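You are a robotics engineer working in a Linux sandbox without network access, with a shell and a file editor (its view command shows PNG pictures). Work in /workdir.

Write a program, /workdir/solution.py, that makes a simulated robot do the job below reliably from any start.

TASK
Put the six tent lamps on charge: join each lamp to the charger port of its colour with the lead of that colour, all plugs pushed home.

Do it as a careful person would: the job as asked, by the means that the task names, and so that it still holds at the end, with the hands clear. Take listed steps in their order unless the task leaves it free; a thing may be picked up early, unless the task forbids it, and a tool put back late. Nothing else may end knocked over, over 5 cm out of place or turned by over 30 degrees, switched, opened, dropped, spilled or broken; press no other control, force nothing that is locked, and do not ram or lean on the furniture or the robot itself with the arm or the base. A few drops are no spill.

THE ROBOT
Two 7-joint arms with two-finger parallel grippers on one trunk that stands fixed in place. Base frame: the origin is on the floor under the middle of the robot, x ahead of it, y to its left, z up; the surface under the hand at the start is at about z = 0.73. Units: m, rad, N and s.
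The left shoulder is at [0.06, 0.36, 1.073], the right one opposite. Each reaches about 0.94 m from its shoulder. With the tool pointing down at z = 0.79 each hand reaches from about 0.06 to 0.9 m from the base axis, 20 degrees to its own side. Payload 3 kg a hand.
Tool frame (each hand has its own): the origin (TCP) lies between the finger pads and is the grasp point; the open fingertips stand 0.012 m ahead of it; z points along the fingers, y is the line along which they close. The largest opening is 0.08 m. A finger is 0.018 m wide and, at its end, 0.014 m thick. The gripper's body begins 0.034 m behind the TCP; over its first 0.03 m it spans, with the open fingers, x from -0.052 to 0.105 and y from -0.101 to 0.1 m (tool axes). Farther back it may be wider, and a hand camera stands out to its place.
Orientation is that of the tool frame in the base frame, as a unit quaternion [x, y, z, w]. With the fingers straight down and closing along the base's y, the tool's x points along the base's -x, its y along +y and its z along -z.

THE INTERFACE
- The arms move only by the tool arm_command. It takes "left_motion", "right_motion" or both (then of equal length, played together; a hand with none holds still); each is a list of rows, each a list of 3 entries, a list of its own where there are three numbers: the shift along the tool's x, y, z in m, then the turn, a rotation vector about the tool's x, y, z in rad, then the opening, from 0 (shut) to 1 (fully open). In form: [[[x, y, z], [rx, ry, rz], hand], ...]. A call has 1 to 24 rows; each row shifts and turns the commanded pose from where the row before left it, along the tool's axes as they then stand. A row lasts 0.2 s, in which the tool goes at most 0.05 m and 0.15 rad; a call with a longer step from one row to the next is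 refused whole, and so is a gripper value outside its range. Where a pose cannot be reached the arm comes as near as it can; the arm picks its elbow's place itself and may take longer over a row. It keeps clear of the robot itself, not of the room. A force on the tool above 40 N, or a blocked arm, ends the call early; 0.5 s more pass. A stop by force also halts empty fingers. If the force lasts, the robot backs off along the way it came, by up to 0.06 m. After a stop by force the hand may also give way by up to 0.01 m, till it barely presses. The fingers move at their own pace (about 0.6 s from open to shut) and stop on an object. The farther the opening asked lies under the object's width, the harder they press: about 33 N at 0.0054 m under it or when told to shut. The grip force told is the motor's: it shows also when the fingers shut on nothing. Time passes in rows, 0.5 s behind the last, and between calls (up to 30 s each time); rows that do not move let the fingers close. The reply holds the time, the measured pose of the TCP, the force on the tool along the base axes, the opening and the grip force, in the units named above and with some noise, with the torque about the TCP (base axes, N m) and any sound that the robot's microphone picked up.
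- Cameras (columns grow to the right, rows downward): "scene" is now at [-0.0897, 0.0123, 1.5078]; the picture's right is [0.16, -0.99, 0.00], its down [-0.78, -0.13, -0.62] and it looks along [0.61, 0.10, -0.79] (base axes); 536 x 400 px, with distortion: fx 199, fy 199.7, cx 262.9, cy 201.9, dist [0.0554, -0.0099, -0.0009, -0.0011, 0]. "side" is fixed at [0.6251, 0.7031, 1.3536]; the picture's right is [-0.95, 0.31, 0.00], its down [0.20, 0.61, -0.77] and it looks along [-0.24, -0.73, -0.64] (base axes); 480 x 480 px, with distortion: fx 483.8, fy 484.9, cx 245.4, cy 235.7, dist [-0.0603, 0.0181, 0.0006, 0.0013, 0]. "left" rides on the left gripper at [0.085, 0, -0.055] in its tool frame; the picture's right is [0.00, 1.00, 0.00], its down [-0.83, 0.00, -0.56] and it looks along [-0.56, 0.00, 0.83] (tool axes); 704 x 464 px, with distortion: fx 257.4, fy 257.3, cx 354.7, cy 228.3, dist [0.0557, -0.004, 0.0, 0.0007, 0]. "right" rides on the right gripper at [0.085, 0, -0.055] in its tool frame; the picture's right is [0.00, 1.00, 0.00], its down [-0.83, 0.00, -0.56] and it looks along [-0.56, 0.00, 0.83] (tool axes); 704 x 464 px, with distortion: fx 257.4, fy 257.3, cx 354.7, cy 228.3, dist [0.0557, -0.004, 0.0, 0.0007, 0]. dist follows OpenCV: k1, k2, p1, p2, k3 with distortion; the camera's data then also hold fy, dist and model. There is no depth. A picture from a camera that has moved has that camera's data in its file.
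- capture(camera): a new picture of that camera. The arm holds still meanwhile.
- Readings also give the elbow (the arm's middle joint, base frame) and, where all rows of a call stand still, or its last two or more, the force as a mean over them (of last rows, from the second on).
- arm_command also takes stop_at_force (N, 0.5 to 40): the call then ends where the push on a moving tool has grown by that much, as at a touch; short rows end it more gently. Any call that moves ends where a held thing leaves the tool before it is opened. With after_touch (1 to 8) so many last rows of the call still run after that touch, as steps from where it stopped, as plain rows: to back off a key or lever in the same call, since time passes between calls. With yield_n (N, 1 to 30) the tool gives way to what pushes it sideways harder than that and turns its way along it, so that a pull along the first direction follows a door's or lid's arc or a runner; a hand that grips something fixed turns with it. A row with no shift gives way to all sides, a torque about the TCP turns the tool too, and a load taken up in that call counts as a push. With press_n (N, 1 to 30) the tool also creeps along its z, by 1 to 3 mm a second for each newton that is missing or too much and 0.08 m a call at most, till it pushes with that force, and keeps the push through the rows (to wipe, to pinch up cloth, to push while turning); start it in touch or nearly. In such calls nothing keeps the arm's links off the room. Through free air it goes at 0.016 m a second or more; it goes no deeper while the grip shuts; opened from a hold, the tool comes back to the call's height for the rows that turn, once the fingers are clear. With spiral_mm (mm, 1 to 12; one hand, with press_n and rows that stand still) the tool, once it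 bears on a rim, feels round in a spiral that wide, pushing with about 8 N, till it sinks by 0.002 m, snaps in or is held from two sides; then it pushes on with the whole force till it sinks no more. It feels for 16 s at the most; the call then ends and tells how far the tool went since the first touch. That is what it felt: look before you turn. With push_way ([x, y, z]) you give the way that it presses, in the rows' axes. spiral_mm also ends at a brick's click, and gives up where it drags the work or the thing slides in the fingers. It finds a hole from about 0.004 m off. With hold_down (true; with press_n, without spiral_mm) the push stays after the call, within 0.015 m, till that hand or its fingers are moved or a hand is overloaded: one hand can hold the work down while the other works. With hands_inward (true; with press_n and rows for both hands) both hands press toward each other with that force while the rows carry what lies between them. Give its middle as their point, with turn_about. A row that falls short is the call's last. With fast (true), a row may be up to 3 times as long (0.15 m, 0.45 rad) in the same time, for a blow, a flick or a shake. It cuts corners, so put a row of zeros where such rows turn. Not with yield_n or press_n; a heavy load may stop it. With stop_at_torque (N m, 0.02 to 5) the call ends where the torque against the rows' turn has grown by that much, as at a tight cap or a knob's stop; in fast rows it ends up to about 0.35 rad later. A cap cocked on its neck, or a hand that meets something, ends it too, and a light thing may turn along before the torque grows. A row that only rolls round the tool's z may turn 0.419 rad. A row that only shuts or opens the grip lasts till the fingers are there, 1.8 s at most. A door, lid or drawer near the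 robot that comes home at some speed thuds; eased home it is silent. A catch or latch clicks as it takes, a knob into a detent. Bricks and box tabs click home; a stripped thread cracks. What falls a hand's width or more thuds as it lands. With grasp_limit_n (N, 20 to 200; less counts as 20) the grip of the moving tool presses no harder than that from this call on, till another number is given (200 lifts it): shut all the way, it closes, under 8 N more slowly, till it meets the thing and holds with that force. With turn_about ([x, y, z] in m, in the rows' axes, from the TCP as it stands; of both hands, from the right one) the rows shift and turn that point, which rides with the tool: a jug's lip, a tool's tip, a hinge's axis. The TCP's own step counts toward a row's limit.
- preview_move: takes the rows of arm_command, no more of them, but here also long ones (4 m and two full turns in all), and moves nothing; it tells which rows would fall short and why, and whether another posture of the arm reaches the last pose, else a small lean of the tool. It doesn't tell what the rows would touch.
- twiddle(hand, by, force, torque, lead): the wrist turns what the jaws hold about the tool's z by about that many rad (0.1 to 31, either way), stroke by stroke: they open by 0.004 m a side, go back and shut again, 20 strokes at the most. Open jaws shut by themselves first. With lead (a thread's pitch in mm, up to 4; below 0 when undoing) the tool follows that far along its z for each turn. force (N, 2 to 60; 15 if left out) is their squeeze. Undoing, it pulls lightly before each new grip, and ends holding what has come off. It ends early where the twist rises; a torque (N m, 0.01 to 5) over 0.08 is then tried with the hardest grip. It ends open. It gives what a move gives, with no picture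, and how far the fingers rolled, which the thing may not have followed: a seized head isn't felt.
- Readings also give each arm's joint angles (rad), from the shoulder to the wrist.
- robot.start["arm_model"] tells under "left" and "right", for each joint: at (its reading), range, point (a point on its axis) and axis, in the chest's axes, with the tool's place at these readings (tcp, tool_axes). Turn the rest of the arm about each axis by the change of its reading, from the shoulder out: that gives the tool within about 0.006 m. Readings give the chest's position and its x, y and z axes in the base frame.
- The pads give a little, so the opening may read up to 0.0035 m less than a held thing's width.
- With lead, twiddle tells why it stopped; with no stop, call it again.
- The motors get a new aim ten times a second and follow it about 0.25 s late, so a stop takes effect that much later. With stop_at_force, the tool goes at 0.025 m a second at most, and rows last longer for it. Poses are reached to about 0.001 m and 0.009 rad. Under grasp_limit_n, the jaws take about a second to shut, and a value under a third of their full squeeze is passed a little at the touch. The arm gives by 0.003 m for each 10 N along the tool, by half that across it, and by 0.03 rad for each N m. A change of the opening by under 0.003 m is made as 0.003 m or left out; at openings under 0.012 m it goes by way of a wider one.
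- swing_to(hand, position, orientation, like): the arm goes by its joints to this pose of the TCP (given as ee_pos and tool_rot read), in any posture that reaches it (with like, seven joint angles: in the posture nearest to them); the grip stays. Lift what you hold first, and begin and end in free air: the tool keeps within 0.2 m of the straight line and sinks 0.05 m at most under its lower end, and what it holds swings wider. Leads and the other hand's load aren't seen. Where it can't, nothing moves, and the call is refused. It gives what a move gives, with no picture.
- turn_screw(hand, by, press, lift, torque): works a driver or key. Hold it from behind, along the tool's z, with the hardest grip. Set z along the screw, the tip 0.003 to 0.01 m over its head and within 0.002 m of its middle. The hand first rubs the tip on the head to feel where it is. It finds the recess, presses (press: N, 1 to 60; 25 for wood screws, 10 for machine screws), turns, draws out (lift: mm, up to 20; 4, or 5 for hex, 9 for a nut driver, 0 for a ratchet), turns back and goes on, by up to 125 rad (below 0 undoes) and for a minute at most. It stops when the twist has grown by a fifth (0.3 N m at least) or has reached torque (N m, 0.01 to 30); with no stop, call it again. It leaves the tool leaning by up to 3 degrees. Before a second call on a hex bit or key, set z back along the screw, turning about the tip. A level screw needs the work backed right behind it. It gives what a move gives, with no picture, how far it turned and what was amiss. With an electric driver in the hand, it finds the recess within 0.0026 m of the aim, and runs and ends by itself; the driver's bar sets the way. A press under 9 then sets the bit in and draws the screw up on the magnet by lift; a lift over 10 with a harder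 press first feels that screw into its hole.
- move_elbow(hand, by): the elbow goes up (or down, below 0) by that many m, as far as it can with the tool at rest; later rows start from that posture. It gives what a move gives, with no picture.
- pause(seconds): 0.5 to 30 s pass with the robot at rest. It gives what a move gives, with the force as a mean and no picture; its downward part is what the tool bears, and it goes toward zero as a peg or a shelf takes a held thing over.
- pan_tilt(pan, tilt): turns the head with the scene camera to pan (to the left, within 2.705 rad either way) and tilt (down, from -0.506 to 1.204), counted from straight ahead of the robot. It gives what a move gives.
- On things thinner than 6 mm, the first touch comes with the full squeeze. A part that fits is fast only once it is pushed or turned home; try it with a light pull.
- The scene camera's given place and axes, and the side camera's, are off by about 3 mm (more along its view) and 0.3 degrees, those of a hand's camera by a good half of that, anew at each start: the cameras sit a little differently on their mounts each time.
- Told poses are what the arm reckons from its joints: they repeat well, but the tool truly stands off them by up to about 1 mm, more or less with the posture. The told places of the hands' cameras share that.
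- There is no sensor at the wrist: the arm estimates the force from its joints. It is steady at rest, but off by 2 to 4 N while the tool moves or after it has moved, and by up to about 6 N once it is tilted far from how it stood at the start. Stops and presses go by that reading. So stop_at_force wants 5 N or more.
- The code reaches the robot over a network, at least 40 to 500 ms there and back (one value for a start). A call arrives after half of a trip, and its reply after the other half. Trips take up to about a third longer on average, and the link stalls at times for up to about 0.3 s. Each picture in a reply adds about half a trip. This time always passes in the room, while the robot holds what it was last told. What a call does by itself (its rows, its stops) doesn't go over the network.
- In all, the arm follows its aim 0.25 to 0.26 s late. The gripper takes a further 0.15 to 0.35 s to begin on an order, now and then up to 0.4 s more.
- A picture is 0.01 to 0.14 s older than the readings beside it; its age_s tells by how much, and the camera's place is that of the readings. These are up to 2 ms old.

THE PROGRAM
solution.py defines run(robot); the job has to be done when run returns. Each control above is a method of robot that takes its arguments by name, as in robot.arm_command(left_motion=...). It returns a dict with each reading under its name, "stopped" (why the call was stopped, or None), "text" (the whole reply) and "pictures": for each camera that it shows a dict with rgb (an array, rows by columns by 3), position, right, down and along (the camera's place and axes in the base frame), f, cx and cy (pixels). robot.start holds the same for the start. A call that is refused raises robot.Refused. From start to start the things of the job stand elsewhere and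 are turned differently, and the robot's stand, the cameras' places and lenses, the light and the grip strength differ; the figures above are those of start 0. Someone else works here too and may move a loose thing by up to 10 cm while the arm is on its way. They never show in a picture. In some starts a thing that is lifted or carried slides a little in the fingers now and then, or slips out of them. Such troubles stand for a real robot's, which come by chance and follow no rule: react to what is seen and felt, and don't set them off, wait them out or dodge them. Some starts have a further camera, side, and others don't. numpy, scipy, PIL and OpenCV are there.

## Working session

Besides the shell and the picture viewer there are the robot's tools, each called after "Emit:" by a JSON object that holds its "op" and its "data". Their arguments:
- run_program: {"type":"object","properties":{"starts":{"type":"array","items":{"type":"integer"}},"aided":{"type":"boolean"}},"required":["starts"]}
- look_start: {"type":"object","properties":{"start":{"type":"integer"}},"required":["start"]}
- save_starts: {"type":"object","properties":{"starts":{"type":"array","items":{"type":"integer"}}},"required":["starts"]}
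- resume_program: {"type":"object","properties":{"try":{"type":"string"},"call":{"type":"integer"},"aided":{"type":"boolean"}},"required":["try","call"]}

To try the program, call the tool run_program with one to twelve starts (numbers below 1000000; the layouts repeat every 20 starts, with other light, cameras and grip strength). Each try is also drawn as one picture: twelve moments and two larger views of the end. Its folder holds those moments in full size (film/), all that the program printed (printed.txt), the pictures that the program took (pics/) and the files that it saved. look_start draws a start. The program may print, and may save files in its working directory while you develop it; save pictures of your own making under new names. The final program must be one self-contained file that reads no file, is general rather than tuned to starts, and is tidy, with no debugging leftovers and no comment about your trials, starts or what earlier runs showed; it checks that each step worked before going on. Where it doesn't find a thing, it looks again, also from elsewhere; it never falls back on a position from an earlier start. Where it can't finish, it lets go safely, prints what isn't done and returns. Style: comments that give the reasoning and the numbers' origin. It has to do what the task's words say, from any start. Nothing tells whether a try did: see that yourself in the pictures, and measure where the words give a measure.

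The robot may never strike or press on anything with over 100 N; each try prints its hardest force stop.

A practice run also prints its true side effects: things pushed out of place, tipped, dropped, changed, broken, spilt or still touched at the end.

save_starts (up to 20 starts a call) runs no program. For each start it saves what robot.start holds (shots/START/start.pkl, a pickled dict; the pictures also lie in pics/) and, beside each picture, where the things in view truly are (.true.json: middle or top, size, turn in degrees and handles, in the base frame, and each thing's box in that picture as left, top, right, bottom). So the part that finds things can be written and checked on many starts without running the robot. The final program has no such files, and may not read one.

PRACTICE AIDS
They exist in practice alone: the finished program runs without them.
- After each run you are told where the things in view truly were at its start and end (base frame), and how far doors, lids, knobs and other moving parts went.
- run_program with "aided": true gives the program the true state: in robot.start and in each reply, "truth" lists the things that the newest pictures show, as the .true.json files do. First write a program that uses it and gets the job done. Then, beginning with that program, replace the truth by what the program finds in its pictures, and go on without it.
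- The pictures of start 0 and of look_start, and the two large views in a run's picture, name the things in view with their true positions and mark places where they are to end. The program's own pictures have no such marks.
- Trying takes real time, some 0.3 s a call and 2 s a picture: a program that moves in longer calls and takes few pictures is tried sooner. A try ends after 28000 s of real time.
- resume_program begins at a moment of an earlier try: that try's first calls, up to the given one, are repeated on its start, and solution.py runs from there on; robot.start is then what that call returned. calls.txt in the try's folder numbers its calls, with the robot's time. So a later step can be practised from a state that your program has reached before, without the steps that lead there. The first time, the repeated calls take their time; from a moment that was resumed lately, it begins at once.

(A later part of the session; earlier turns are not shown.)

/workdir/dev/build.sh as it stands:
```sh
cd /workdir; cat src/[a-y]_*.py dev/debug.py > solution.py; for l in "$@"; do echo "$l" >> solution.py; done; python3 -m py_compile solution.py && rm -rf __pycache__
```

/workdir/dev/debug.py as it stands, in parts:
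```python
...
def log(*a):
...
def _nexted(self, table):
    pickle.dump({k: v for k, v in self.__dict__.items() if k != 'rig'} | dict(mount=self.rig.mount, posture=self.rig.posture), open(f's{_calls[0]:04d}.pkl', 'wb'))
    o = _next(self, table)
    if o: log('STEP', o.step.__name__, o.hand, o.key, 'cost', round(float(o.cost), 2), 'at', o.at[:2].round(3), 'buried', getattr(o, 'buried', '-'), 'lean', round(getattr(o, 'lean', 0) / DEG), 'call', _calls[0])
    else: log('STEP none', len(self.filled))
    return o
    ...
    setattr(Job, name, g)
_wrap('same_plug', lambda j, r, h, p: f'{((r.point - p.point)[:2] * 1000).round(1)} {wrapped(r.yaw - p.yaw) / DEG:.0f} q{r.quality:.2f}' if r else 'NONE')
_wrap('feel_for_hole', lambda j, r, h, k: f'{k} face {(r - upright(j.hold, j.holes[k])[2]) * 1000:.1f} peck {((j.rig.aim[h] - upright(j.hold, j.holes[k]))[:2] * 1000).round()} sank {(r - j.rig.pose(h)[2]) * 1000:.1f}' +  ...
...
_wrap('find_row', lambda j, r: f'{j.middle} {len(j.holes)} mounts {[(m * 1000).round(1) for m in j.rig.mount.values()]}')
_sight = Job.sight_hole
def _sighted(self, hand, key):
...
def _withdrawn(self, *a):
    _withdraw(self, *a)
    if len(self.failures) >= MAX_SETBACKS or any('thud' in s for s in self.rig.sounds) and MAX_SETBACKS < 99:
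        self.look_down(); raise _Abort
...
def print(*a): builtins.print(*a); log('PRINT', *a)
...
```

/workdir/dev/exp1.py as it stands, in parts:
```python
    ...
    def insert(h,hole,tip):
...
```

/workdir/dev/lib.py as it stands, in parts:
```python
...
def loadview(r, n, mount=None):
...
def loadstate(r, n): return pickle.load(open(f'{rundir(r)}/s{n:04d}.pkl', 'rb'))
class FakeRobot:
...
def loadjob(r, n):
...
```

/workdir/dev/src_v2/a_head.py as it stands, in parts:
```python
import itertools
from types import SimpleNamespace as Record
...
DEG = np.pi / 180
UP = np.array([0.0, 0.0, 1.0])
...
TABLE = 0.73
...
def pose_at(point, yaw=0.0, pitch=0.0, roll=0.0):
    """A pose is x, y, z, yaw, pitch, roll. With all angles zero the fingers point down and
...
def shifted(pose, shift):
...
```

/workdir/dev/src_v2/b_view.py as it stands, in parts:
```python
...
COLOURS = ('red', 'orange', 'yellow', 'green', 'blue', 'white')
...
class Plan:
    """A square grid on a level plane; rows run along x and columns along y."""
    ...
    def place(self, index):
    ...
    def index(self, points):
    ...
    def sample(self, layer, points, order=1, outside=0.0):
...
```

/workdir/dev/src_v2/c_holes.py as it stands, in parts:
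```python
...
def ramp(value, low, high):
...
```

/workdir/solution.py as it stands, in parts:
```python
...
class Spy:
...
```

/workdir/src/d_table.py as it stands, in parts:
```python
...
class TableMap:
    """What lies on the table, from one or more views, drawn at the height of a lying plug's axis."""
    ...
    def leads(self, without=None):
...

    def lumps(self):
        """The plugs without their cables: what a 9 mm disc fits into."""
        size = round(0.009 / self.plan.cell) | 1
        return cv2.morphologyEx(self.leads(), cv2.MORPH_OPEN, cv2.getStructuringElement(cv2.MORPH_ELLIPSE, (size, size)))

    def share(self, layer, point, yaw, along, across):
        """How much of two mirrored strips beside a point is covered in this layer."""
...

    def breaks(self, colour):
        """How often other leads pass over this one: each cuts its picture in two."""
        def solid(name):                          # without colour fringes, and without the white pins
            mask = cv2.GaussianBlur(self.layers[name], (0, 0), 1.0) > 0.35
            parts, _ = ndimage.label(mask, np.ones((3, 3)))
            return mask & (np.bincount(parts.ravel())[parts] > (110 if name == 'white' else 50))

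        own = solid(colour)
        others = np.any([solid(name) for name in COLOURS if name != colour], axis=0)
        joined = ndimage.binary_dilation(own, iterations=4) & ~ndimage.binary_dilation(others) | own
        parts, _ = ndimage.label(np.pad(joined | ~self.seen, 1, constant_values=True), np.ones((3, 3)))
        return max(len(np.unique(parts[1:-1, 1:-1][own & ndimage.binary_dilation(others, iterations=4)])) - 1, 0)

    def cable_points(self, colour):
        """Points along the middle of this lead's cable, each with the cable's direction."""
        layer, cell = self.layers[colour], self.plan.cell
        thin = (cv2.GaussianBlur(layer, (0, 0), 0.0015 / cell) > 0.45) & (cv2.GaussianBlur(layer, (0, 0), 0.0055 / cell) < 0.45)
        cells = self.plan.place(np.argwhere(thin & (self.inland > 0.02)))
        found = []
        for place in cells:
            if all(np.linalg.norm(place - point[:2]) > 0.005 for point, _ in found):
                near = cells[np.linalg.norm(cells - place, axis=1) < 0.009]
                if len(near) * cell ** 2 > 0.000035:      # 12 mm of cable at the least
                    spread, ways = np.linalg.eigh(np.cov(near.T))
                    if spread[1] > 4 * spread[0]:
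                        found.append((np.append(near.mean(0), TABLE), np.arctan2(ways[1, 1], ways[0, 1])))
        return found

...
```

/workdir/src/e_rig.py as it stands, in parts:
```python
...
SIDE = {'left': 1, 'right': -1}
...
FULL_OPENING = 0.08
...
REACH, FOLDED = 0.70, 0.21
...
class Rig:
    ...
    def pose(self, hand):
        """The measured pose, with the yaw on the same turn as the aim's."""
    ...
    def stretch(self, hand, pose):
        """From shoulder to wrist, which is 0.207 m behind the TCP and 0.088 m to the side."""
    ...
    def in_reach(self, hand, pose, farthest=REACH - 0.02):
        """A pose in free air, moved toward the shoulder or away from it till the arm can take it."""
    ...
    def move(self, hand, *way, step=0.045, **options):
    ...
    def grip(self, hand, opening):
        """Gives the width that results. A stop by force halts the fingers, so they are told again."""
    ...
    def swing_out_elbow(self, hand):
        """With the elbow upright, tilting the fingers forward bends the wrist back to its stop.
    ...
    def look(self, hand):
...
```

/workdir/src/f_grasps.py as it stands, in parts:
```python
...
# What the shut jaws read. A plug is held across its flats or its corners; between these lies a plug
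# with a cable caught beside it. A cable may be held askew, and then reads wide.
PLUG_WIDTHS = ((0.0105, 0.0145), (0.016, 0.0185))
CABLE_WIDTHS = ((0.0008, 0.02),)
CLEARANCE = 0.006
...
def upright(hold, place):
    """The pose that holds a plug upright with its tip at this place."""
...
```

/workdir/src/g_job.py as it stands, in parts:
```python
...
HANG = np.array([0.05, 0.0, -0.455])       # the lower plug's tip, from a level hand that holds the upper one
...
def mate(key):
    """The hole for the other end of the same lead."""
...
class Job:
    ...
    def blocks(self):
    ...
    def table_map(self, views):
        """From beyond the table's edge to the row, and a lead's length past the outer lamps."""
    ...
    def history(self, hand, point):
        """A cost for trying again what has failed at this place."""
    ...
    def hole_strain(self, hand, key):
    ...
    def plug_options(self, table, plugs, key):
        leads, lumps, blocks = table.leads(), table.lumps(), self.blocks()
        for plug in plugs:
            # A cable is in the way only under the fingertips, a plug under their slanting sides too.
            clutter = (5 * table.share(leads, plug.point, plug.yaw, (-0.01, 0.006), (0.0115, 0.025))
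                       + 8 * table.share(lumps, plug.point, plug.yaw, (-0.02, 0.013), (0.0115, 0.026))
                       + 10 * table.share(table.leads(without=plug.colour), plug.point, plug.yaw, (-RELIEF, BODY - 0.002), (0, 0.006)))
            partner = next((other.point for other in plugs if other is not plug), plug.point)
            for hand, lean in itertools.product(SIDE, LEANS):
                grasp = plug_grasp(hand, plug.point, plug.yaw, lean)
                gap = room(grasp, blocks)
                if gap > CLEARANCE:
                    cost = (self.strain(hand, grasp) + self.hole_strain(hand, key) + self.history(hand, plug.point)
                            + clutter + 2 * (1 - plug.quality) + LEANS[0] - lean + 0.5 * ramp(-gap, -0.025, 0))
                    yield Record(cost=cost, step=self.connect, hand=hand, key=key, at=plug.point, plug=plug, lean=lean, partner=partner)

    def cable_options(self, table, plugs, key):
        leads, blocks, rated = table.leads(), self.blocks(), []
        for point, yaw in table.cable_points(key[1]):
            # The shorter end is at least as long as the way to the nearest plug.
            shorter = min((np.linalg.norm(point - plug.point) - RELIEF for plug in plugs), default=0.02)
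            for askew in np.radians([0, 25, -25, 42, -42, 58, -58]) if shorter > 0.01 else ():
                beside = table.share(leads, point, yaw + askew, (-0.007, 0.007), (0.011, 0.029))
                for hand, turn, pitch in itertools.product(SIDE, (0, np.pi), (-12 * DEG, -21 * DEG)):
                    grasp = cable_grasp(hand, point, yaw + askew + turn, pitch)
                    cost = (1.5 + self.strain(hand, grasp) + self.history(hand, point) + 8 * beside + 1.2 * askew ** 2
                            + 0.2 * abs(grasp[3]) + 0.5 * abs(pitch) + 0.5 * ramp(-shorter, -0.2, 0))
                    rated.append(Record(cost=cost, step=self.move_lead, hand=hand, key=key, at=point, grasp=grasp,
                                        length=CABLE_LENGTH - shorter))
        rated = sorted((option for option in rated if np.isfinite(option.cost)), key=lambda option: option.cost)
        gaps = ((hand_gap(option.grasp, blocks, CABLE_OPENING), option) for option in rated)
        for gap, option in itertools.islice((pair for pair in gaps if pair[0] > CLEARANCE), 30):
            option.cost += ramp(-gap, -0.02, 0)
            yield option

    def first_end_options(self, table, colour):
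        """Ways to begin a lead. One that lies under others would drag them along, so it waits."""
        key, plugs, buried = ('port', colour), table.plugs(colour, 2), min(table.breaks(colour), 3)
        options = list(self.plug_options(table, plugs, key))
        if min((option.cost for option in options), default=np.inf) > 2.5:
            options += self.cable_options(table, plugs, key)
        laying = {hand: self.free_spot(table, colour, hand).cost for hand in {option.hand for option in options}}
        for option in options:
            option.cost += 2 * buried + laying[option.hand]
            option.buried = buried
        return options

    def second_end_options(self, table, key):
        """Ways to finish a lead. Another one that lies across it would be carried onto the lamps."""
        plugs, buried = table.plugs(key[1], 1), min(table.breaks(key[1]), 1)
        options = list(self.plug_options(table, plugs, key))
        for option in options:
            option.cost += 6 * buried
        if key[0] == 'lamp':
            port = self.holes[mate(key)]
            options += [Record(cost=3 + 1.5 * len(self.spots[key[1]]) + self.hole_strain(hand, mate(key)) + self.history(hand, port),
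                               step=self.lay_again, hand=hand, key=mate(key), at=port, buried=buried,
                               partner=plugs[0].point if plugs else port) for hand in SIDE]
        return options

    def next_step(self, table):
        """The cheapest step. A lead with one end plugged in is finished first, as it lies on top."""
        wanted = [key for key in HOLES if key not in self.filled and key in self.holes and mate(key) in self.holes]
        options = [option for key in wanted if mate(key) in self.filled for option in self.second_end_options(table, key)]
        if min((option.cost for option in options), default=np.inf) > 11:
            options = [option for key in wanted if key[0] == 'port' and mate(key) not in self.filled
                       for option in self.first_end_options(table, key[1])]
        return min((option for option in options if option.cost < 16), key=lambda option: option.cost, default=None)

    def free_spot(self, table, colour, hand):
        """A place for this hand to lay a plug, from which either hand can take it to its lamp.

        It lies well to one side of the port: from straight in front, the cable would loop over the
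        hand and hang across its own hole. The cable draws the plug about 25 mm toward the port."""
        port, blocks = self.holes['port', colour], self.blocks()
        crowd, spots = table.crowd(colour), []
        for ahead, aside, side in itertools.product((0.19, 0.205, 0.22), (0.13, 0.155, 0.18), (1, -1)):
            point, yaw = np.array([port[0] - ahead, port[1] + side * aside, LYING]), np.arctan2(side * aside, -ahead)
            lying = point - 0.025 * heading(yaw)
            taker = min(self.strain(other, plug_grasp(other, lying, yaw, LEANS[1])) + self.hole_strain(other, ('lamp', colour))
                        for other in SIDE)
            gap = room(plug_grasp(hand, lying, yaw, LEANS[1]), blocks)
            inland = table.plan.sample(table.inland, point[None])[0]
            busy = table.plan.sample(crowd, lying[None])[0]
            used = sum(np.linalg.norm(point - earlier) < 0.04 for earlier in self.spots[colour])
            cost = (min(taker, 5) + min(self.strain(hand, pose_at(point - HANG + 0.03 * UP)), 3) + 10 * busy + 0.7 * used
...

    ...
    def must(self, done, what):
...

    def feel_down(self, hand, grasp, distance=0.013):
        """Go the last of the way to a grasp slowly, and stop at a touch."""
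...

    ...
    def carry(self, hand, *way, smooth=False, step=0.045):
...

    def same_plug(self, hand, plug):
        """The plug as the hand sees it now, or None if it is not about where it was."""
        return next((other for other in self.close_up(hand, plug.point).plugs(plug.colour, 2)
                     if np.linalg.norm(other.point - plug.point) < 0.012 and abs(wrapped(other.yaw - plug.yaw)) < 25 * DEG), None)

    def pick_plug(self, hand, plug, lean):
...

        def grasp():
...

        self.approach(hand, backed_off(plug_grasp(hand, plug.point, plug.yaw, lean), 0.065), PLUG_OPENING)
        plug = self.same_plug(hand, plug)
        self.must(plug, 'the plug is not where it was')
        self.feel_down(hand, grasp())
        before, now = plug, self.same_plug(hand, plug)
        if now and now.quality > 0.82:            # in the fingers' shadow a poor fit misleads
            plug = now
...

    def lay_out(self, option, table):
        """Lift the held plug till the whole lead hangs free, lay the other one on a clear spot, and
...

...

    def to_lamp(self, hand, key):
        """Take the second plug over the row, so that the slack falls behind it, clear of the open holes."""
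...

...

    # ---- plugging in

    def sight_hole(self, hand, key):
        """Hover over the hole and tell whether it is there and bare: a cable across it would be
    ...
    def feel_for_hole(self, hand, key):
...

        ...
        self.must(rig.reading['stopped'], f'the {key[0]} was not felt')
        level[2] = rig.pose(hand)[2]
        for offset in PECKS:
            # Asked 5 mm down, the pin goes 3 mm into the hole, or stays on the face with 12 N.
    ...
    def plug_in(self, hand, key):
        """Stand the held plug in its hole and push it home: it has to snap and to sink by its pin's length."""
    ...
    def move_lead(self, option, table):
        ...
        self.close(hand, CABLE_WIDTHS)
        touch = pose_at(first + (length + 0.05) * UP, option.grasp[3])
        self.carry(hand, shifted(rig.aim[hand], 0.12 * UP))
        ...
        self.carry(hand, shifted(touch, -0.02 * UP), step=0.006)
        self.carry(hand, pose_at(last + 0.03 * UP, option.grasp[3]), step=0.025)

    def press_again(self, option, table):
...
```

```bash
cd /workdir; cp -r src dev/src_v3; python3 - <<'E'
import re
def sub(f,a,b):
    s=open(f).read(); assert s.count(a)==1,(f,a,s.count(a)); open(f,'w').write(s.replace(a,b))
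d='src/d_table.py'; g='src/g_job.py'
s=open(d).read()
i,j=s.index('    def breaks('),s.index('    def cable_points(')
s=s[:i]+'''    @functools.cached_property
    def solids(self):
        """Each lead's pixels, without colour fringes and without the white pins of the others."""
        solids = {}
        for colour, layer in self.layers.items():
            mask = cv2.GaussianBlur(layer, (0, 0), 1.0) > 0.35
            parts, _ = ndimage.label(mask, np.ones((3, 3)))
            solids[colour] = mask & (np.bincount(parts.ravel())[parts] > (110 if colour == 'white' else 50))
        return solids

    def lie(self, colour):
        """How this lead lies among the others. Each one that passes over it cuts its picture in two."""
        own = self.solids[colour]
        others = np.any([self.solids[name] for name in COLOURS if name != colour], axis=0)
        joined = ndimage.binary_dilation(own, iterations=4) & ~ndimage.binary_dilation(others) | own
        pieces, _ = ndimage.label(np.pad(joined | ~self.seen, 1, constant_values=True), np.ones((3, 3)))
        pieces = pieces[1:-1, 1:-1]
        touching = np.unique(pieces[own & ndimage.binary_dilation(others, iterations=4)])
        return Record(touched=len(touching) > 0, covered=max(len(touching) - 1, 0),
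                      centre=self.plan.place(np.argwhere(own).mean(0) if own.any() else 0),
                      free=lambda point: (pieces[own] == self.plan.sample(pieces, point[None], order=0)).mean())

'''+s[j:]
open(d,'w').write(s)
sub('src/a_head.py','import itertools','import functools\nimport itertools')
sub(d,'''    def lumps(self):
        """The plugs without their cables: what a 9 mm disc fits into."""
        size = round(0.009 / self.plan.cell) | 1
        return cv2.morphologyEx(self.leads(), cv2''','''    def lumps(self, layer):
        """The plugs without their cables: what a 9 mm disc fits into."""
        size = round(0.009 / self.plan.cell) | 1
        return cv2.morphologyEx(layer, cv2''')
sub(g,"leads, lumps, blocks = table.leads(), table.lumps(), self.blocks()","leads, lumps, blocks = table.leads(), table.lumps(table.leads()), self.blocks()")
sub('src/f_grasps.py','((0.0008, 0.02),)','((0.0002, 0.02),)')
sub('src/f_grasps.py',"A cable may be held askew, and then reads wide.","A cable sinks into the pads, but reads wide if it is held askew.")
sub(g,'''            for askew in np.radians(''','''            second_strand = table.share(leads, point, yaw, (-0.005, 0.005), (0.005, 0.012))
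            for askew in np.radians(''')
sub(g,"+ 8 * beside + 1.2 * askew ** 2","+ 8 * (beside + second_strand) + 1.2 * askew ** 2")
s=open(g).read()
i,j=s.index('    def first_end_options('),s.index('    def next_step(')
s=s[:i]+'''    def first_end_options(self, table, colour):
        """Ways to begin a lead. One that lies under others would drag them along, so it waits.

        Where leads are woven, one has to come out from under. Its bend stays a hook, so the best plug
        is one from which more than half of the lead lies bare; lifting it by the cable is the worst."""
        key, plugs, lie = ('port', colour), table.plugs(colour, 2), table.lie(colour)
        options = list(self.plug_options(table, plugs, key))
        for option in options if lie.covered else ():
            option.cost += 3 * ramp(-lie.free(option.at), -0.6, -0.4) + self.way_out(option, lie).cost
        if min((option.cost for option in options), default=np.inf) > 2.5:
            for option in self.cable_options(table, plugs, key):
                option.cost += 2 * lie.touched + 4 * bool(lie.covered)
                options.append(option)
        laying = {hand: self.free_spot(table, colour, hand).cost for hand in {option.hand for option in options}}
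        for option in options:
            option.cost += (1.5 + 0.5 * lie.covered) * bool(lie.covered) + laying[option.hand]
        return options

    def second_end_options(self, table, key):
        """Ways to finish a lead. Another one that lies across it would be carried onto the lamps."""
        plugs, covered = table.plugs(key[1], 1), bool(table.lie(key[1]).covered)
        options = list(self.plug_options(table, plugs, key))
        for option in options:
            option.cost += 6 * covered
        if key[0] == 'lamp':
            port = self.holes[mate(key)]
            options += [Record(cost=3 + 1.5 * len(self.spots[key[1]]) + self.hole_strain(hand, mate(key)) + self.history(hand, port),
                               step=self.lay_again, hand=hand, key=mate(key), at=port,
                               partner=plugs[0].point if plugs else port) for hand in SIDE]
        return options

'''+s[j:]
open(g,'w').write(s)
sub(g,'''    def free_spot(self''','''    def way_out(self, option, lie):
        """The place to which a covered lead is drawn before it is lifted: along the row and away from
        its other plug, by its whole length if the hand can reach so far."""
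        for far in np.linspace(0.42, 0, 8):
            point = np.array([np.clip(lie.centre[0], self.middle[0] - 0.19, self.middle[0] - 0.13),
                              option.partner[1] + np.copysign(far, lie.centre[1] - option.partner[1]), TABLE + 0.1])
            if abs(point[1] - self.middle[1]) < 0.55 and self.rig.stretch(option.hand, pose_at(point - HANG)) < REACH - 0.02:
                break
        return Record(cost=8 * (0.42 - far), point=point)

    def free_spot(self''')
s=open(g).read()
i,j=s.index('    def lay_out('),s.index('    def to_lamp(')
s=s[:i]+'''    def lift_out(self, option, table):
        """Lift the held plug till the whole lead hangs free."""
        rig, hand, lie = self.rig, option.hand, table.lie(option.key[1])
        self.carry(hand, shifted(rig.aim[hand], 0.1 * UP))
        if lie.covered:
            # Lifted on the spot, it would stand the other lead on end, to topple over the table's edge.
            top = pose_at(self.way_out(option, lie).point - HANG)
            self.carry(hand, pose_at([*top[:2], TABLE + 0.24]), step=0.02)
        else:
            # Straight up from the other plug, so as not to rake the other leads, but not near the edge.
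            top = pose_at([max(option.partner[0], self.middle[0] - 0.21), option.partner[1], TABLE + 0.03] - HANG)
        self.carry(hand, top, smooth=True)

    def lay_out(self, hand, key, table):
        """Lay the plug that hangs from the hand on a clear spot, and go on to the port."""
        port, spot = self.holes[key], self.free_spot(table, key[1], hand)
        self.spots[key[1]].append(spot.point)
        touch = pose_at([*spot.point[:2], TABLE] - HANG)
        self.carry(hand, shifted(touch, 0.03 * UP), smooth=True)
        self.carry(hand, shifted(touch, -0.01 * UP), step=0.004)
        self.carry(hand, shifted(touch, (port - spot.point) * [0.5, 0.4, 0] - 0.15 * UP), step=0.02)
        self.rig.swing_out_elbow(hand)
        self.carry(hand, upright(self.hold, port + [-0.02, 0.05 * spot.side, 0.075]), step=0.03)
        return shifted(touch, 0.03 * UP)

    def to_port(self, option, table):
        """Where the lead's own cable has come to lie across the port, lay the lead another way."""
        hand, key = option.hand, option.key
        self.lift_out(option, table)
        for tries_left in (2, 1, 0):
            hanging = self.lay_out(hand, key, table)
            if self.sight_hole(hand, key) or not tries_left:
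                break
            self.carry(hand, shifted(self.rig.aim[hand], 0.1 * UP))
            self.carry(hand, hanging, smooth=True)
        self.plug_in(hand, key)

'''+s[j:]
open(g,'w').write(s)
sub(g,"def feel_down(self, hand, grasp, distance=0.013):","def feel_down(self, hand, grasp, distance=0.02):")
sub(g,'''    def same_plug(self, hand, plug):''','''    def same_plug(self, hand, plug, within):''')
sub(g,"plug.point) < 0.012 and","plug.point) < within and")
sub(g,"plug = self.same_plug(hand, plug)\n","plug = self.same_plug(hand, plug, 0.012)\n")
sub(g,"plug, self.same_plug(hand, plug)\n","plug, self.same_plug(hand, plug, 0.02)\n")
sub(g,'''        level[2] = rig.pose(hand)[2]
''','''        self.must(abs(rig.pose(hand)[2] - level[2]) < 0.007, 'the plug sits wrongly in the fingers')
        level[2] = rig.pose(hand)[2]
''')
sub(g,"touch = pose_at(first + (length + 0.05) * UP, option.grasp[3])","touch = pose_at(first + (length + 0.05) * UP)")
sub(g,'''        self.carry(hand, pose_at(last + 0.03 * UP, option.grasp[3]), step=0.025)
''','''        self.carry(hand, pose_at(last + 0.026 * UP), step=0.025)
        self.drop_cable(hand, colour)
''')
sub(g,'''    # ---- plugging in
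''','''    def drop_cable(self, hand, colour):
        """Let go of a cable just over the table. It can stay hanging on top of a pad, so the jaws
        open wide and the hand looks at itself: drawn on the table's plane, a cable so near the
        camera is thicker than a plug, and covers more than the 900 mm2 of the lead's two plugs."""
        rig, low = self.rig, self.rig.aim[hand]
        self.holding = None
        rig.grip(hand, FULL_OPENING)
        for sweep in (0.05, -0.05, 0.0):
            rig.move(hand, shifted(low, 0.1 * UP), rig.in_reach(hand, pose_at(low[:3] + 0.22 * UP, 0, 45 * DEG)))
            table = self.table_map([rig.look(hand)])
            if table.lumps(table.layers[colour]).sum() * table.plan.cell ** 2 < 0.002:
                return
            rig.move(hand, shifted(low, 0.1 * UP), low, low, shifted(low, [0, sweep, 0]), shifted(low, [0, -sweep, 0]), low, step=0.02)

    # ---- plugging in
''')
s=open('dev/debug.py').read()
s=s.replace("getattr(o, 'buried', '-')","table.lie(o.key[1]).covered, f'{table.lie(o.key[1]).free(o.at):.2f}'").replace("lambda j, r, h, p: f'{((r.point","lambda j, r, h, p, w: f'{((r.point")
s=s.replace("_sight = Job.sight_hole","""_lumps = TableMap.lumps
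def _lumped(self, layer):
    r = _lumps(self, layer)
    if any(layer is l for l in self.layers.values()): log('lumps', round(float(r.sum())))
    return r
TableMap.lumps = _lumped
_sight = Job.sight_hole""")
open('dev/debug.py','w').write(s)
E
cat dev/lib.py dev/t22.py dev/build.sh; bash dev/build.sh "MAX_SETBACKS = 8"
```

```text
import glob,pickle,sys,os,json
sys.path.insert(0,'/workdir/dev')
for _f in sorted(glob.glob('/workdir/src/[a-y]_*.py')): exec(compile(open(_f).read(),_f,'exec'))
from mont import mont
np.set_printoptions(precision=4,suppress=True,linewidth=200)
def pkview(f):
    p=pickle.load(open(f,'rb'));v=View(p,p['hand'],np.array(p['tcp']),Rotation.from_quat(p['quat']).as_matrix(),p['width']);v.truth=p.get('truth');return v
def save(ims,cols=1,name='a',sc=1):
    ims=[np.clip(i,0,255).astype(np.uint8) for i in ims];ims=[(i[:,:,::-1] if i.ndim==3 else np.dstack([i]*3)) for i in ims]
    m=mont(ims,cols)
    if sc!=1: m=cv2.resize(m,None,fx=sc,fy=sc,interpolation=cv2.INTER_AREA if sc<1 else cv2.INTER_CUBIC)
    cv2.imwrite(f'/workdir/dev/{name}.png',m)
RUNS=sorted(glob.glob('/workdir/runs/008_*'),key=lambda s:int(s.split('start')[1]))
def truth_plugs(run):
    s=int(run.split('start')[1].split('/')[0])%20;T={}
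    for c in ['scene','left','right','side']:
        for t in json.load(open(f'/workdir/shots/{s}/pics/000_{c}.true.json'))['things']:
            if 'plug' in t['name']: T[tuple(t['centre'])]=t['name'].split()[0]
    return [(c,np.array(p)) for p,c in T.items()]
def log(*a): print(*a)
def rundir(r): return glob.glob(f'/workdir/runs/{r}')[0] if 'start' in r else glob.glob(f'/workdir/runs/{r}_*')[0]
def numbers(r, kind='v'): return sorted(int(f[-8:-4]) for f in glob.glob(rundir(r) + f'/{kind}[0-9]*.pkl'))
def loadview(r, n, mount=None):
    p = pickle.load(open(f'{rundir(r)}/v{n:04d}.pkl', 'rb'))
    pic = dict(rgb=p['rgb'], f=p['focal'][0], fy=p['focal'][1], cx=p['centre'][0], cy=p['centre'][1], dist=p['dist'], position=p['told'][0], right=p['told'][1][0], down=p['told'][1][1], along=p['told'][1][2])
    v = View(pic, p['hand'], p['tool'], p['tool_axes'], p['opening']); v.remount(p['mount'] if mount is None else mount[p['hand']]); v.number = n
    return v
def loadstate(r, n): return pickle.load(open(f'{rundir(r)}/s{n:04d}.pkl', 'rb'))
class FakeRobot:
    def __init__(s): s.start = pickle.load(open('/workdir/shots/0/start.pkl', 'rb'))
def loadjob(r, n):
    j = Job(FakeRobot()); s = loadstate(r, n); j.rig.mount = s.pop('mount'); s.pop('posture'); j.__dict__.update(s)
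    return j, [loadview(r, k, j.rig.mount) for k in [k for k in numbers(r) if k <= n][-2:]]
from lib import *
import time
for r,n in [('021_start27',331),('021_start27',249),('021_start28',329),('021_start26',322),('021_start29',80),('021_start29',275),('021_start30',385),('021_start24',131),('021_start24',341),('020_start2',271),('020_start2',431)]:
    j,v=loadjob(r,n); t=j.table_map(v); t0=time.time(); o=j.next_step(t); t0=time.time()-t0
    print(r,n,o.step.__name__,o.hand,o.key,round(o.cost,2),o.at[:2].round(3),round(t0,1),end=' ')
    if hasattr(o,'grasp'): print((o.grasp[3:5]/DEG).round(),round(hand_gap(o.grasp,j.blocks(),CABLE_OPENING),3),[(p-j.middle)[:2].round(2) for p in j.free_line(t,o.key[1],o.hand,0.7*o.length)])
    else: print()
cd /workdir; cat src/[a-y]_*.py dev/debug.py > solution.py; for l in "$@"; do echo "$l" >> solution.py; done; python3 -m py_compile solution.py && rm -rf __pycache__
```

```bash
cd /workdir/dev; cat > t25.py <<'E'
from lib import *
import time
for r,n in [('022_start38',206),('022_start39',221),('022_start37',243),('020_start0',264),('022_start42',135),('021_start24',283),('021_start25',205),('021_start26',206),('021_start30',280),('022_start33',258),('022_start41',218),('021_start29',80),('022_start39',280),('022_start39',303),('022_start37',202)]:
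    j,v=loadjob(r,n); t=j.table_map(v); t0=time.time(); o=j.next_step(t); t0=time.time()-t0
    l=t.lie(o.key[1])
    print(r,n,o.step.__name__,o.hand,o.key[1],round(o.cost,2),(o.at-j.middle)[:2].round(3),round(t0,1),'cov',l.covered,l.touched,'free',[round(l.free(p.point),2) for p in t.plugs(o.key[1],2)],round(l.free(o.at),2),end=' ')
    if l.covered and hasattr(o,'partner'): w=j.way_out(o,l); print((w.point-j.middle)[:2].round(2),round(w.cost,1))
    else: print()
for r,s,ns,c in [('022_start37',243,(239,242,258,201,212),'blue'),('022_start39',319,(318,326,329,302),'yellow'),('022_start42',242,(241,),'green')]:
    j,_=loadjob(r,s)
    for n in ns:
        t=j.table_map([loadview(r,n)]); print(r,n,round(t.lumps(t.layers[c]).sum()))
j,v=loadjob('022_start42',242); p=[p for p in j.table_map(v).plugs('green',2)]; print(p)
t=TableMap([loadview('022_start42',247)],j.blocks(),j.outline,Plan(p[1].point-0.06,p[1].point+0.06,0.0005)); print(t.plugs('green',2))
E
python3 t25.py
```

```text
022_start38 206 connect right green 6.69 [-0.23  -0.141] 3.8 cov 2 True free [np.float64(0.4), np.float64(0.32)] 0.32 [-0.17 -0.54] 0.0
022_start39 221 connect left white 3.59 [-0.166  0.062] 2.3 cov 1 True free [np.float64(0.45), np.float64(0.55)] 0.55 [-0.15  0.48] 0.0
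022_start37 243 connect right orange 9.14 [-0.185 -0.028] 2.2 cov 3 True free [np.float64(0.39), np.float64(0.28)] 0.39 [-0.14 -0.45] 0.0
020_start0 264 connect right orange 6.26 [-0.16  -0.134] 2.8 cov 1 True free [np.float64(0.7), np.float64(0.3)] 0.7 [-0.13 -0.49] 0.5
022_start42 135 connect left orange 2.93 [-0.154 -0.123] 3.8 cov 0 True free [np.float64(1.0), np.float64(1.0)] 1.0 
021_start24 283 connect left yellow 3.55 [-0.208  0.149] 0.9 cov 1 True free [np.float64(0.34), np.float64(0.66)] 0.66 [-0.19  0.52] 0.5
021_start25 205 connect left yellow 2.66 [-0.232  0.112] 2.0 cov 1 True free [np.float64(0.39), np.float64(0.61)] 0.61 [-0.19  0.48] 0.0
021_start26 206 connect right green 3.59 [-0.227 -0.158] 2.8 cov 1 True free [np.float64(0.61), np.float64(0.39)] 0.61 [-0.18 -0.51] 0.5
021_start30 280 connect left white 3.25 [-0.14  0.06] 0.6 cov 1 True free [np.float64(0.59), np.float64(0.29)] 0.59 [-0.19  0.47] 0.0
022_start33 258 connect left yellow 6.11 [-0.235  0.107] 3.5 cov 2 True free [np.float64(0.34), np.float64(0.32)] 0.32 [-0.17  0.51] 0.0
022_start41 218 connect right green 2.57 [-0.238 -0.021] 2.2 cov 1 True free [np.float64(0.72), np.float64(0.28)] 0.72 [-0.19 -0.43] 0.0
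021_start29 80 connect left yellow 2.21 [-0.234  0.069] 3.2 cov 0 True free [np.float64(1.0), np.float64(1.0)] 1.0 
022_start39 280 connect left yellow 3.2 [-0.226  0.075] 1.9 cov 0 True free [np.float64(1.0), np.float64(1.0)] 1.0 
022_start39 303 connect left yellow 4.42 [-0.2    0.064] 2.0 cov 0 True free [np.float64(1.0), np.float64(1.0)] 1.0 
022_start37 202 move_lead left blue 3.28 [-0.095  0.329] 3.1 cov 0 False free [np.float64(1.0), np.float64(1.0)] 1.0 
022_start37 239 345
022_start37 242 405
022_start37 258 226
022_start37 201 1324
022_start37 212 1331
022_start39 318 585
022_start39 326 179
022_start39 329 515
022_start39 302 1349
022_start42 241 888
[namespace(colour='green', point=array([0.6381, 0.1807, 0.7365]), yaw=np.float64(-1.8853818293968798), quality=np.float64(0.9693033604353429)), namespace(colour='green', point=array([0.5903, 0.2675, 0.7365]), yaw=np.float64(1.2967347225738175), quality=np.float64(0.8162018093805858))]
[namespace(colour='green', point=array([0.594 , 0.2801, 0.7365]), yaw=np.float64(1.3879090119007218), quality=np.float64(0.9405232794875988))]
```

```bash
cd /workdir; cat > dev/mk_hook.py <<'E'
import sys; sys.path.insert(0,'/workdir/dev')
from lib import *
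import base64
r,n,colour=sys.argv[1],int(sys.argv[2]),sys.argv[3]
s=loadstate(r,n)
open('/workdir/solution.py','a').write(f'''
import base64
def run(robot):
    s = pickle.loads(base64.b64decode({base64.b64encode(pickle.dumps(s))!r}))
    robot = Spy(robot)
    if 'arm_model' not in robot.start: robot.start['arm_model'] = pickle.loads(base64.b64decode({base64.b64encode(pickle.dumps(FakeRobot().start['arm_model']))!r}))
    j = Job(robot); j.rig.mount = s.pop('mount'); j.rig.posture = s.pop('posture'); j.__dict__.update(s)
    rig, hand, colour = j.rig, 'left', {colour!r}
    low = rig.aim[hand]
    rig.grip(hand, 0.028)
    rig.move(hand, shifted(low, 0.1 * UP), rig.in_reach(hand, pose_at(low[:3] + 0.22 * UP, 0, 45 * DEG)))
    t = j.table_map([rig.look(hand)]); t.lumps(t.layers[colour])
    low = pose_at([*low[:2], TABLE + 0.026])
    rig.move(hand, shifted(low, 0.1 * UP), low, step=0.02)
    rig.look(hand)
    j.drop_cable(hand, colour)
''')
E
bash dev/build.sh; python3 dev/mk_hook.py 022_start37 224 blue; sed -n '230,236p' runs/022_start37/calls.txt | cut -c1-150
```

```text
230 375.5 s arm_command
231 380.2 s arm_command
232 382.7 s arm_command
233 386.3 s arm_command
234 387.4 s arm_command
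235 389.2 s arm_command
236 391.9 s swing_to
```

Emit:
{"op": "resume_program", "data": {"try": "022_start37", "call": 233}}

```text
start 37: the program ran to its end; ended at 399 s after 8 calls; force stops 0; side effects: none; picture: runs/023_start37/film.png
truly, at the start (base frame, m): red lead middle [0.527, -0.004, 0.734]; red plug middle [0.533, 0.132, 0.736], turned -101.0 degrees; red plug middle [0.564, 0.121, 0.736], turned -171.0 degrees; yellow lead middle [0.427, 0.364, 0.733]; yellow plug middle [0.396, 0.234, 0.736], turned -63.0 degrees; yellow plug middle [0.429, 0.23, 0.736], turned 88.0 degrees; green lead middle [0.437, -0.096, 0.733]; green plug middle [0.384, 0.028, 0.736], turned 98.0 degrees; green plug middle [0.416, 0.037, 0.736], turned 125.0 degrees; blue lead middle [0.567, 0.343, 0.733]; blue plug middle [0.536, 0.218, 0.736], turned 37.0 degrees; blue plug middle [0.568, 0.207, 0.736], turned 78.0 degrees; orange lead middle [0.504, -0.002, 0.733]; orange plug middle [0.445, 0.122, 0.736], turned 58.0 degrees; orange plug middle [0.474, 0.123, 0.736], turned 109.0 degrees; white lead middle [0.481, 0.342, 0.733]
truly, at the end (base frame, m): red lead middle [0.527, -0.004, 0.734]; red plug middle [0.533, 0.132, 0.736], turned -101.0 degrees; red plug middle [0.564, 0.121, 0.736], turned -169.0 degrees; yellow lead middle [0.7, 0.257, 0.84]; yellow plug middle [0.63, 0.132, 0.814], turned -180.0 degrees; yellow plug middle [0.63, 0.39, 0.838], turned 0.0 degrees; green lead middle [0.689, 0.302, 0.817]; green plug middle [0.63, 0.24, 0.814], turned 1.0 degrees; green plug middle [0.63, 0.318, 0.838], turned -178.0 degrees; blue lead middle [0.36, 0.624, 0.721]; blue plug middle [0.459, 0.558, 0.736], turned 50.0 degrees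; blue plug middle [0.438, 0.507, 0.736], turned 31.0 degrees; orange lead middle [0.504, -0.002, 0.733]; orange plug middle [0.445, 0.122, 0.736], turned 69.0 degrees; orange plug middle [0.474, 0.123, 0.736], turned -45.0 degrees; white lead middle [0.676, -0.024, 0.824]
```

```bash
cd /workdir; cut -c1-130 runs/023_start37/log.txt; cd dev; python3 vs.py 3 0.8 023_start37:0-20
```

```text
   #1 t=387/810 l [0.4570 0.5571 0.7597 | -54 0 0] e[-0.3  0.2 -0.2] F[-0.6, 0.6, -0.2] w0.0281 q[-0.4  0.4 -0.   2.5  0.1  0.2 -1
   #2 t=391/817 l [0.4559 0.5560 0.9795 | -0 45 1] e[-1.4 -0.9 -0.4] F[1.5, 1.0, 2.4] w0.0281 q[-0.2  0.3 -0.1  2.  -0.2  1.6 -0.3
   look left 3
lumps 2472
   #4 t=394/826 l [0.4561 0.5576 0.7557 | 0 -0 0] e[-1.2  0.7 -0.3] F[0.2, -0.4, 0.4] w0.0281 q[-0.4  0.4 -0.1  2.5  0.1  0.2 -0.6
   look left 5
   #6 t=396/831 l [0.4560 0.5578 0.7556 | 0 -0 0] e[-1.3  0.9 -0.4] F[1.0, -0.2, 0.4] w0.08 q[-0.4  0.4 -0.1  2.5  0.1  0.2 -0.6] 
   #7 t=399/833 l [0.4562 0.5565 0.9755 | 0 45 0] e[-1.1 -0.4 -0.5] F[0.0, -0.7, 2.4] w0.08 q[-0.2  0.3 -0.2  2.  -0.2  1.6 -0.3] 
   look left 8
lumps 879
3
```

View /workdir/dev/a.png

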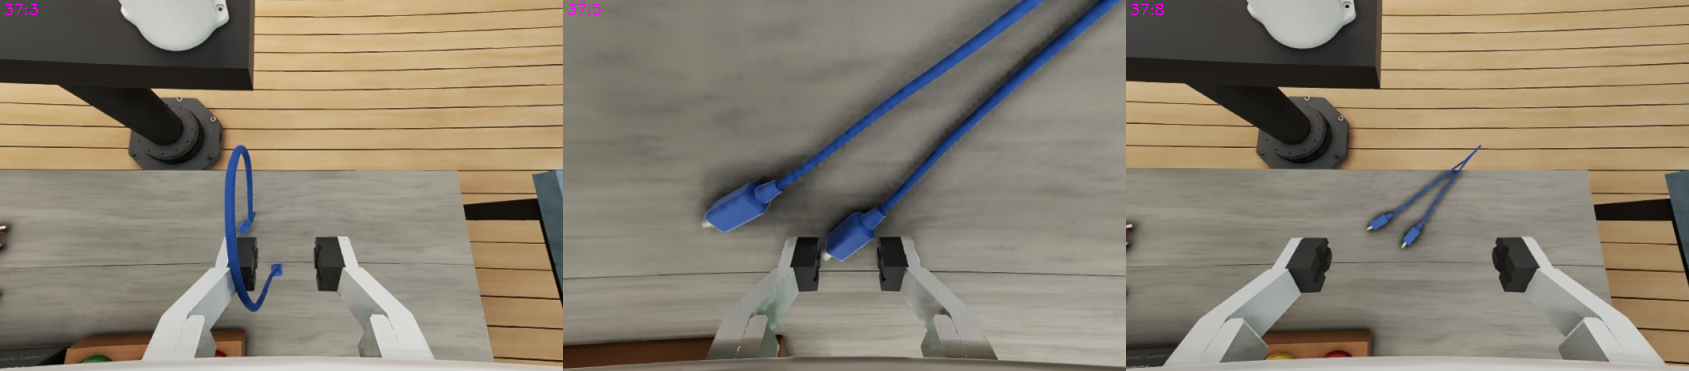

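```bash
cd /workdir; python3 - <<'E'
def sub(f,a,b):
    s=open(f).read(); assert s.count(a)==1,(f,a,s.count(a)); open(f,'w').write(s.replace(a,b))
g='src/g_job.py'
sub(g,"for sweep in (0.05, -0.05, 0.0):","for along in SIDE[hand] * np.array([-0.16, 0.16, -0.16]):")
sub(g,"            rig.move(hand, shifted(low, 0.1 * UP), low, low, shifted(low, [0, sweep, 0]), shifted(low, [0, -sweep, 0]), low, step=0.02)\n",
"""            low = shifted(low, [0, along, 0])     # straight down, the lead could topple over the edge
            rig.move(hand, rig.in_reach(hand, low), step=0.02)
""")
s=open('dev/mk_hook.py').read()
i,j=s.index("    rig.grip(hand, 0.028)"),s.index("    j.drop_cable")
open('dev/mk_hook.py','w').write(s[:i]+"    rig.opening[hand] = 0\n    rig.move(hand, pose_at([*low[:2], TABLE + 0.026], low[3]))\n"+s[j:])
E
bash dev/build.sh; python3 dev/mk_hook.py 022_start37 224 blue
```

```text
(no output)
```

Emit:
{"op": "resume_program", "data": {"try": "022_start37", "call": 233}}

```text
start 37: the program ran to its end; ended at 392 s after 4 calls; force stops 0; side effects: none; picture: runs/024_start37/film.png
truly, at the start (base frame, m): red lead middle [0.527, -0.004, 0.734]; red plug middle [0.533, 0.132, 0.736], turned -101.0 degrees; red plug middle [0.564, 0.121, 0.736], turned -171.0 degrees; yellow lead middle [0.427, 0.364, 0.733]; yellow plug middle [0.396, 0.234, 0.736], turned -63.0 degrees; yellow plug middle [0.429, 0.23, 0.736], turned 88.0 degrees; green lead middle [0.437, -0.096, 0.733]; green plug middle [0.384, 0.028, 0.736], turned 98.0 degrees; green plug middle [0.416, 0.037, 0.736], turned 125.0 degrees; blue lead middle [0.567, 0.343, 0.733]; blue plug middle [0.536, 0.218, 0.736], turned 37.0 degrees; blue plug middle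 [0.568, 0.207, 0.736], turned 78.0 degrees; orange lead middle [0.504, -0.002, 0.733]; orange plug middle [0.445, 0.122, 0.736], turned 58.0 degrees; orange plug middle [0.474, 0.123, 0.736], turned 109.0 degrees; white lead middle [0.481, 0.342, 0.733]
truly, at the end (base frame, m): red lead middle [0.527, -0.004, 0.734]; red plug middle [0.533, 0.132, 0.736], turned -101.0 degrees; red plug middle [0.564, 0.121, 0.736], turned -169.0 degrees; yellow lead middle [0.7, 0.257, 0.84]; yellow plug middle [0.63, 0.132, 0.814], turned -180.0 degrees; yellow plug middle [0.63, 0.39, 0.838], turned 0.0 degrees; green lead middle [0.689, 0.302, 0.817]; green plug middle [0.63, 0.24, 0.814], turned 1.0 degrees; green plug middle [0.63, 0.318, 0.838], turned -178.0 degrees; blue lead middle [0.455, 0.511, 0.745]; blue plug middle [0.485, 0.389, 0.736], turned 9.0 degrees; blue plug middle [0.467, 0.374, 0.737], turned -3.0 degrees; orange lead middle [0.504, -0.002, 0.733]; orange plug middle [0.445, 0.122, 0.736], turned 69.0 degrees; orange plug middle [0.474, 0.123, 0.736], turned -45.0 degrees; white lead middle [0.676, -0.024, 0.824]
```

```bash
cd /workdir; cut -c1-100 runs/024_start37/log.txt; cd dev; python3 vs.py 3 0.8 024_start37:0-30
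```

```text
   #1 t=387/11 l [0.4571 0.5572 0.7552 | -54 0 -0] e[-0.2  0.3 -0.8] F[-1.2, -1.0, 1.8] w0.0008 q[-0
   #2 t=389/15 l [0.4571 0.5572 0.7554 | -54 0 -0] e[-0.2  0.3 -0.6] F[-1.2, -1.0, 1.9] w0.08 q[-0.4
   #3 t=392/17 l [0.4565 0.5556 0.9764 | 0 45 0] e[-0.8 -1.3  0.4] F[0.6, 0.3, 4.2] w0.08 q[-0.2  0.
   look left 4
lumps 158
1
```

View /workdir/dev/a.png

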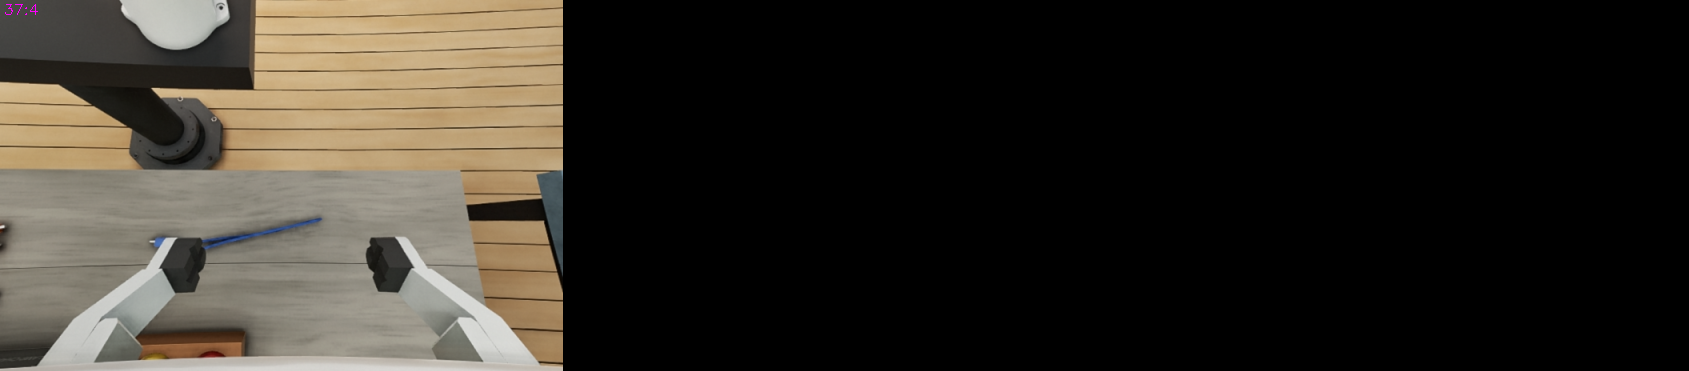

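```bash
cd /workdir; sed -i "s/ or any('thud' in s for s in self.rig.sounds) and MAX_SETBACKS < 99//" dev/debug.py; bash dev/build.sh "MAX_SETBACKS = 9"
```

```text
(no output)
```

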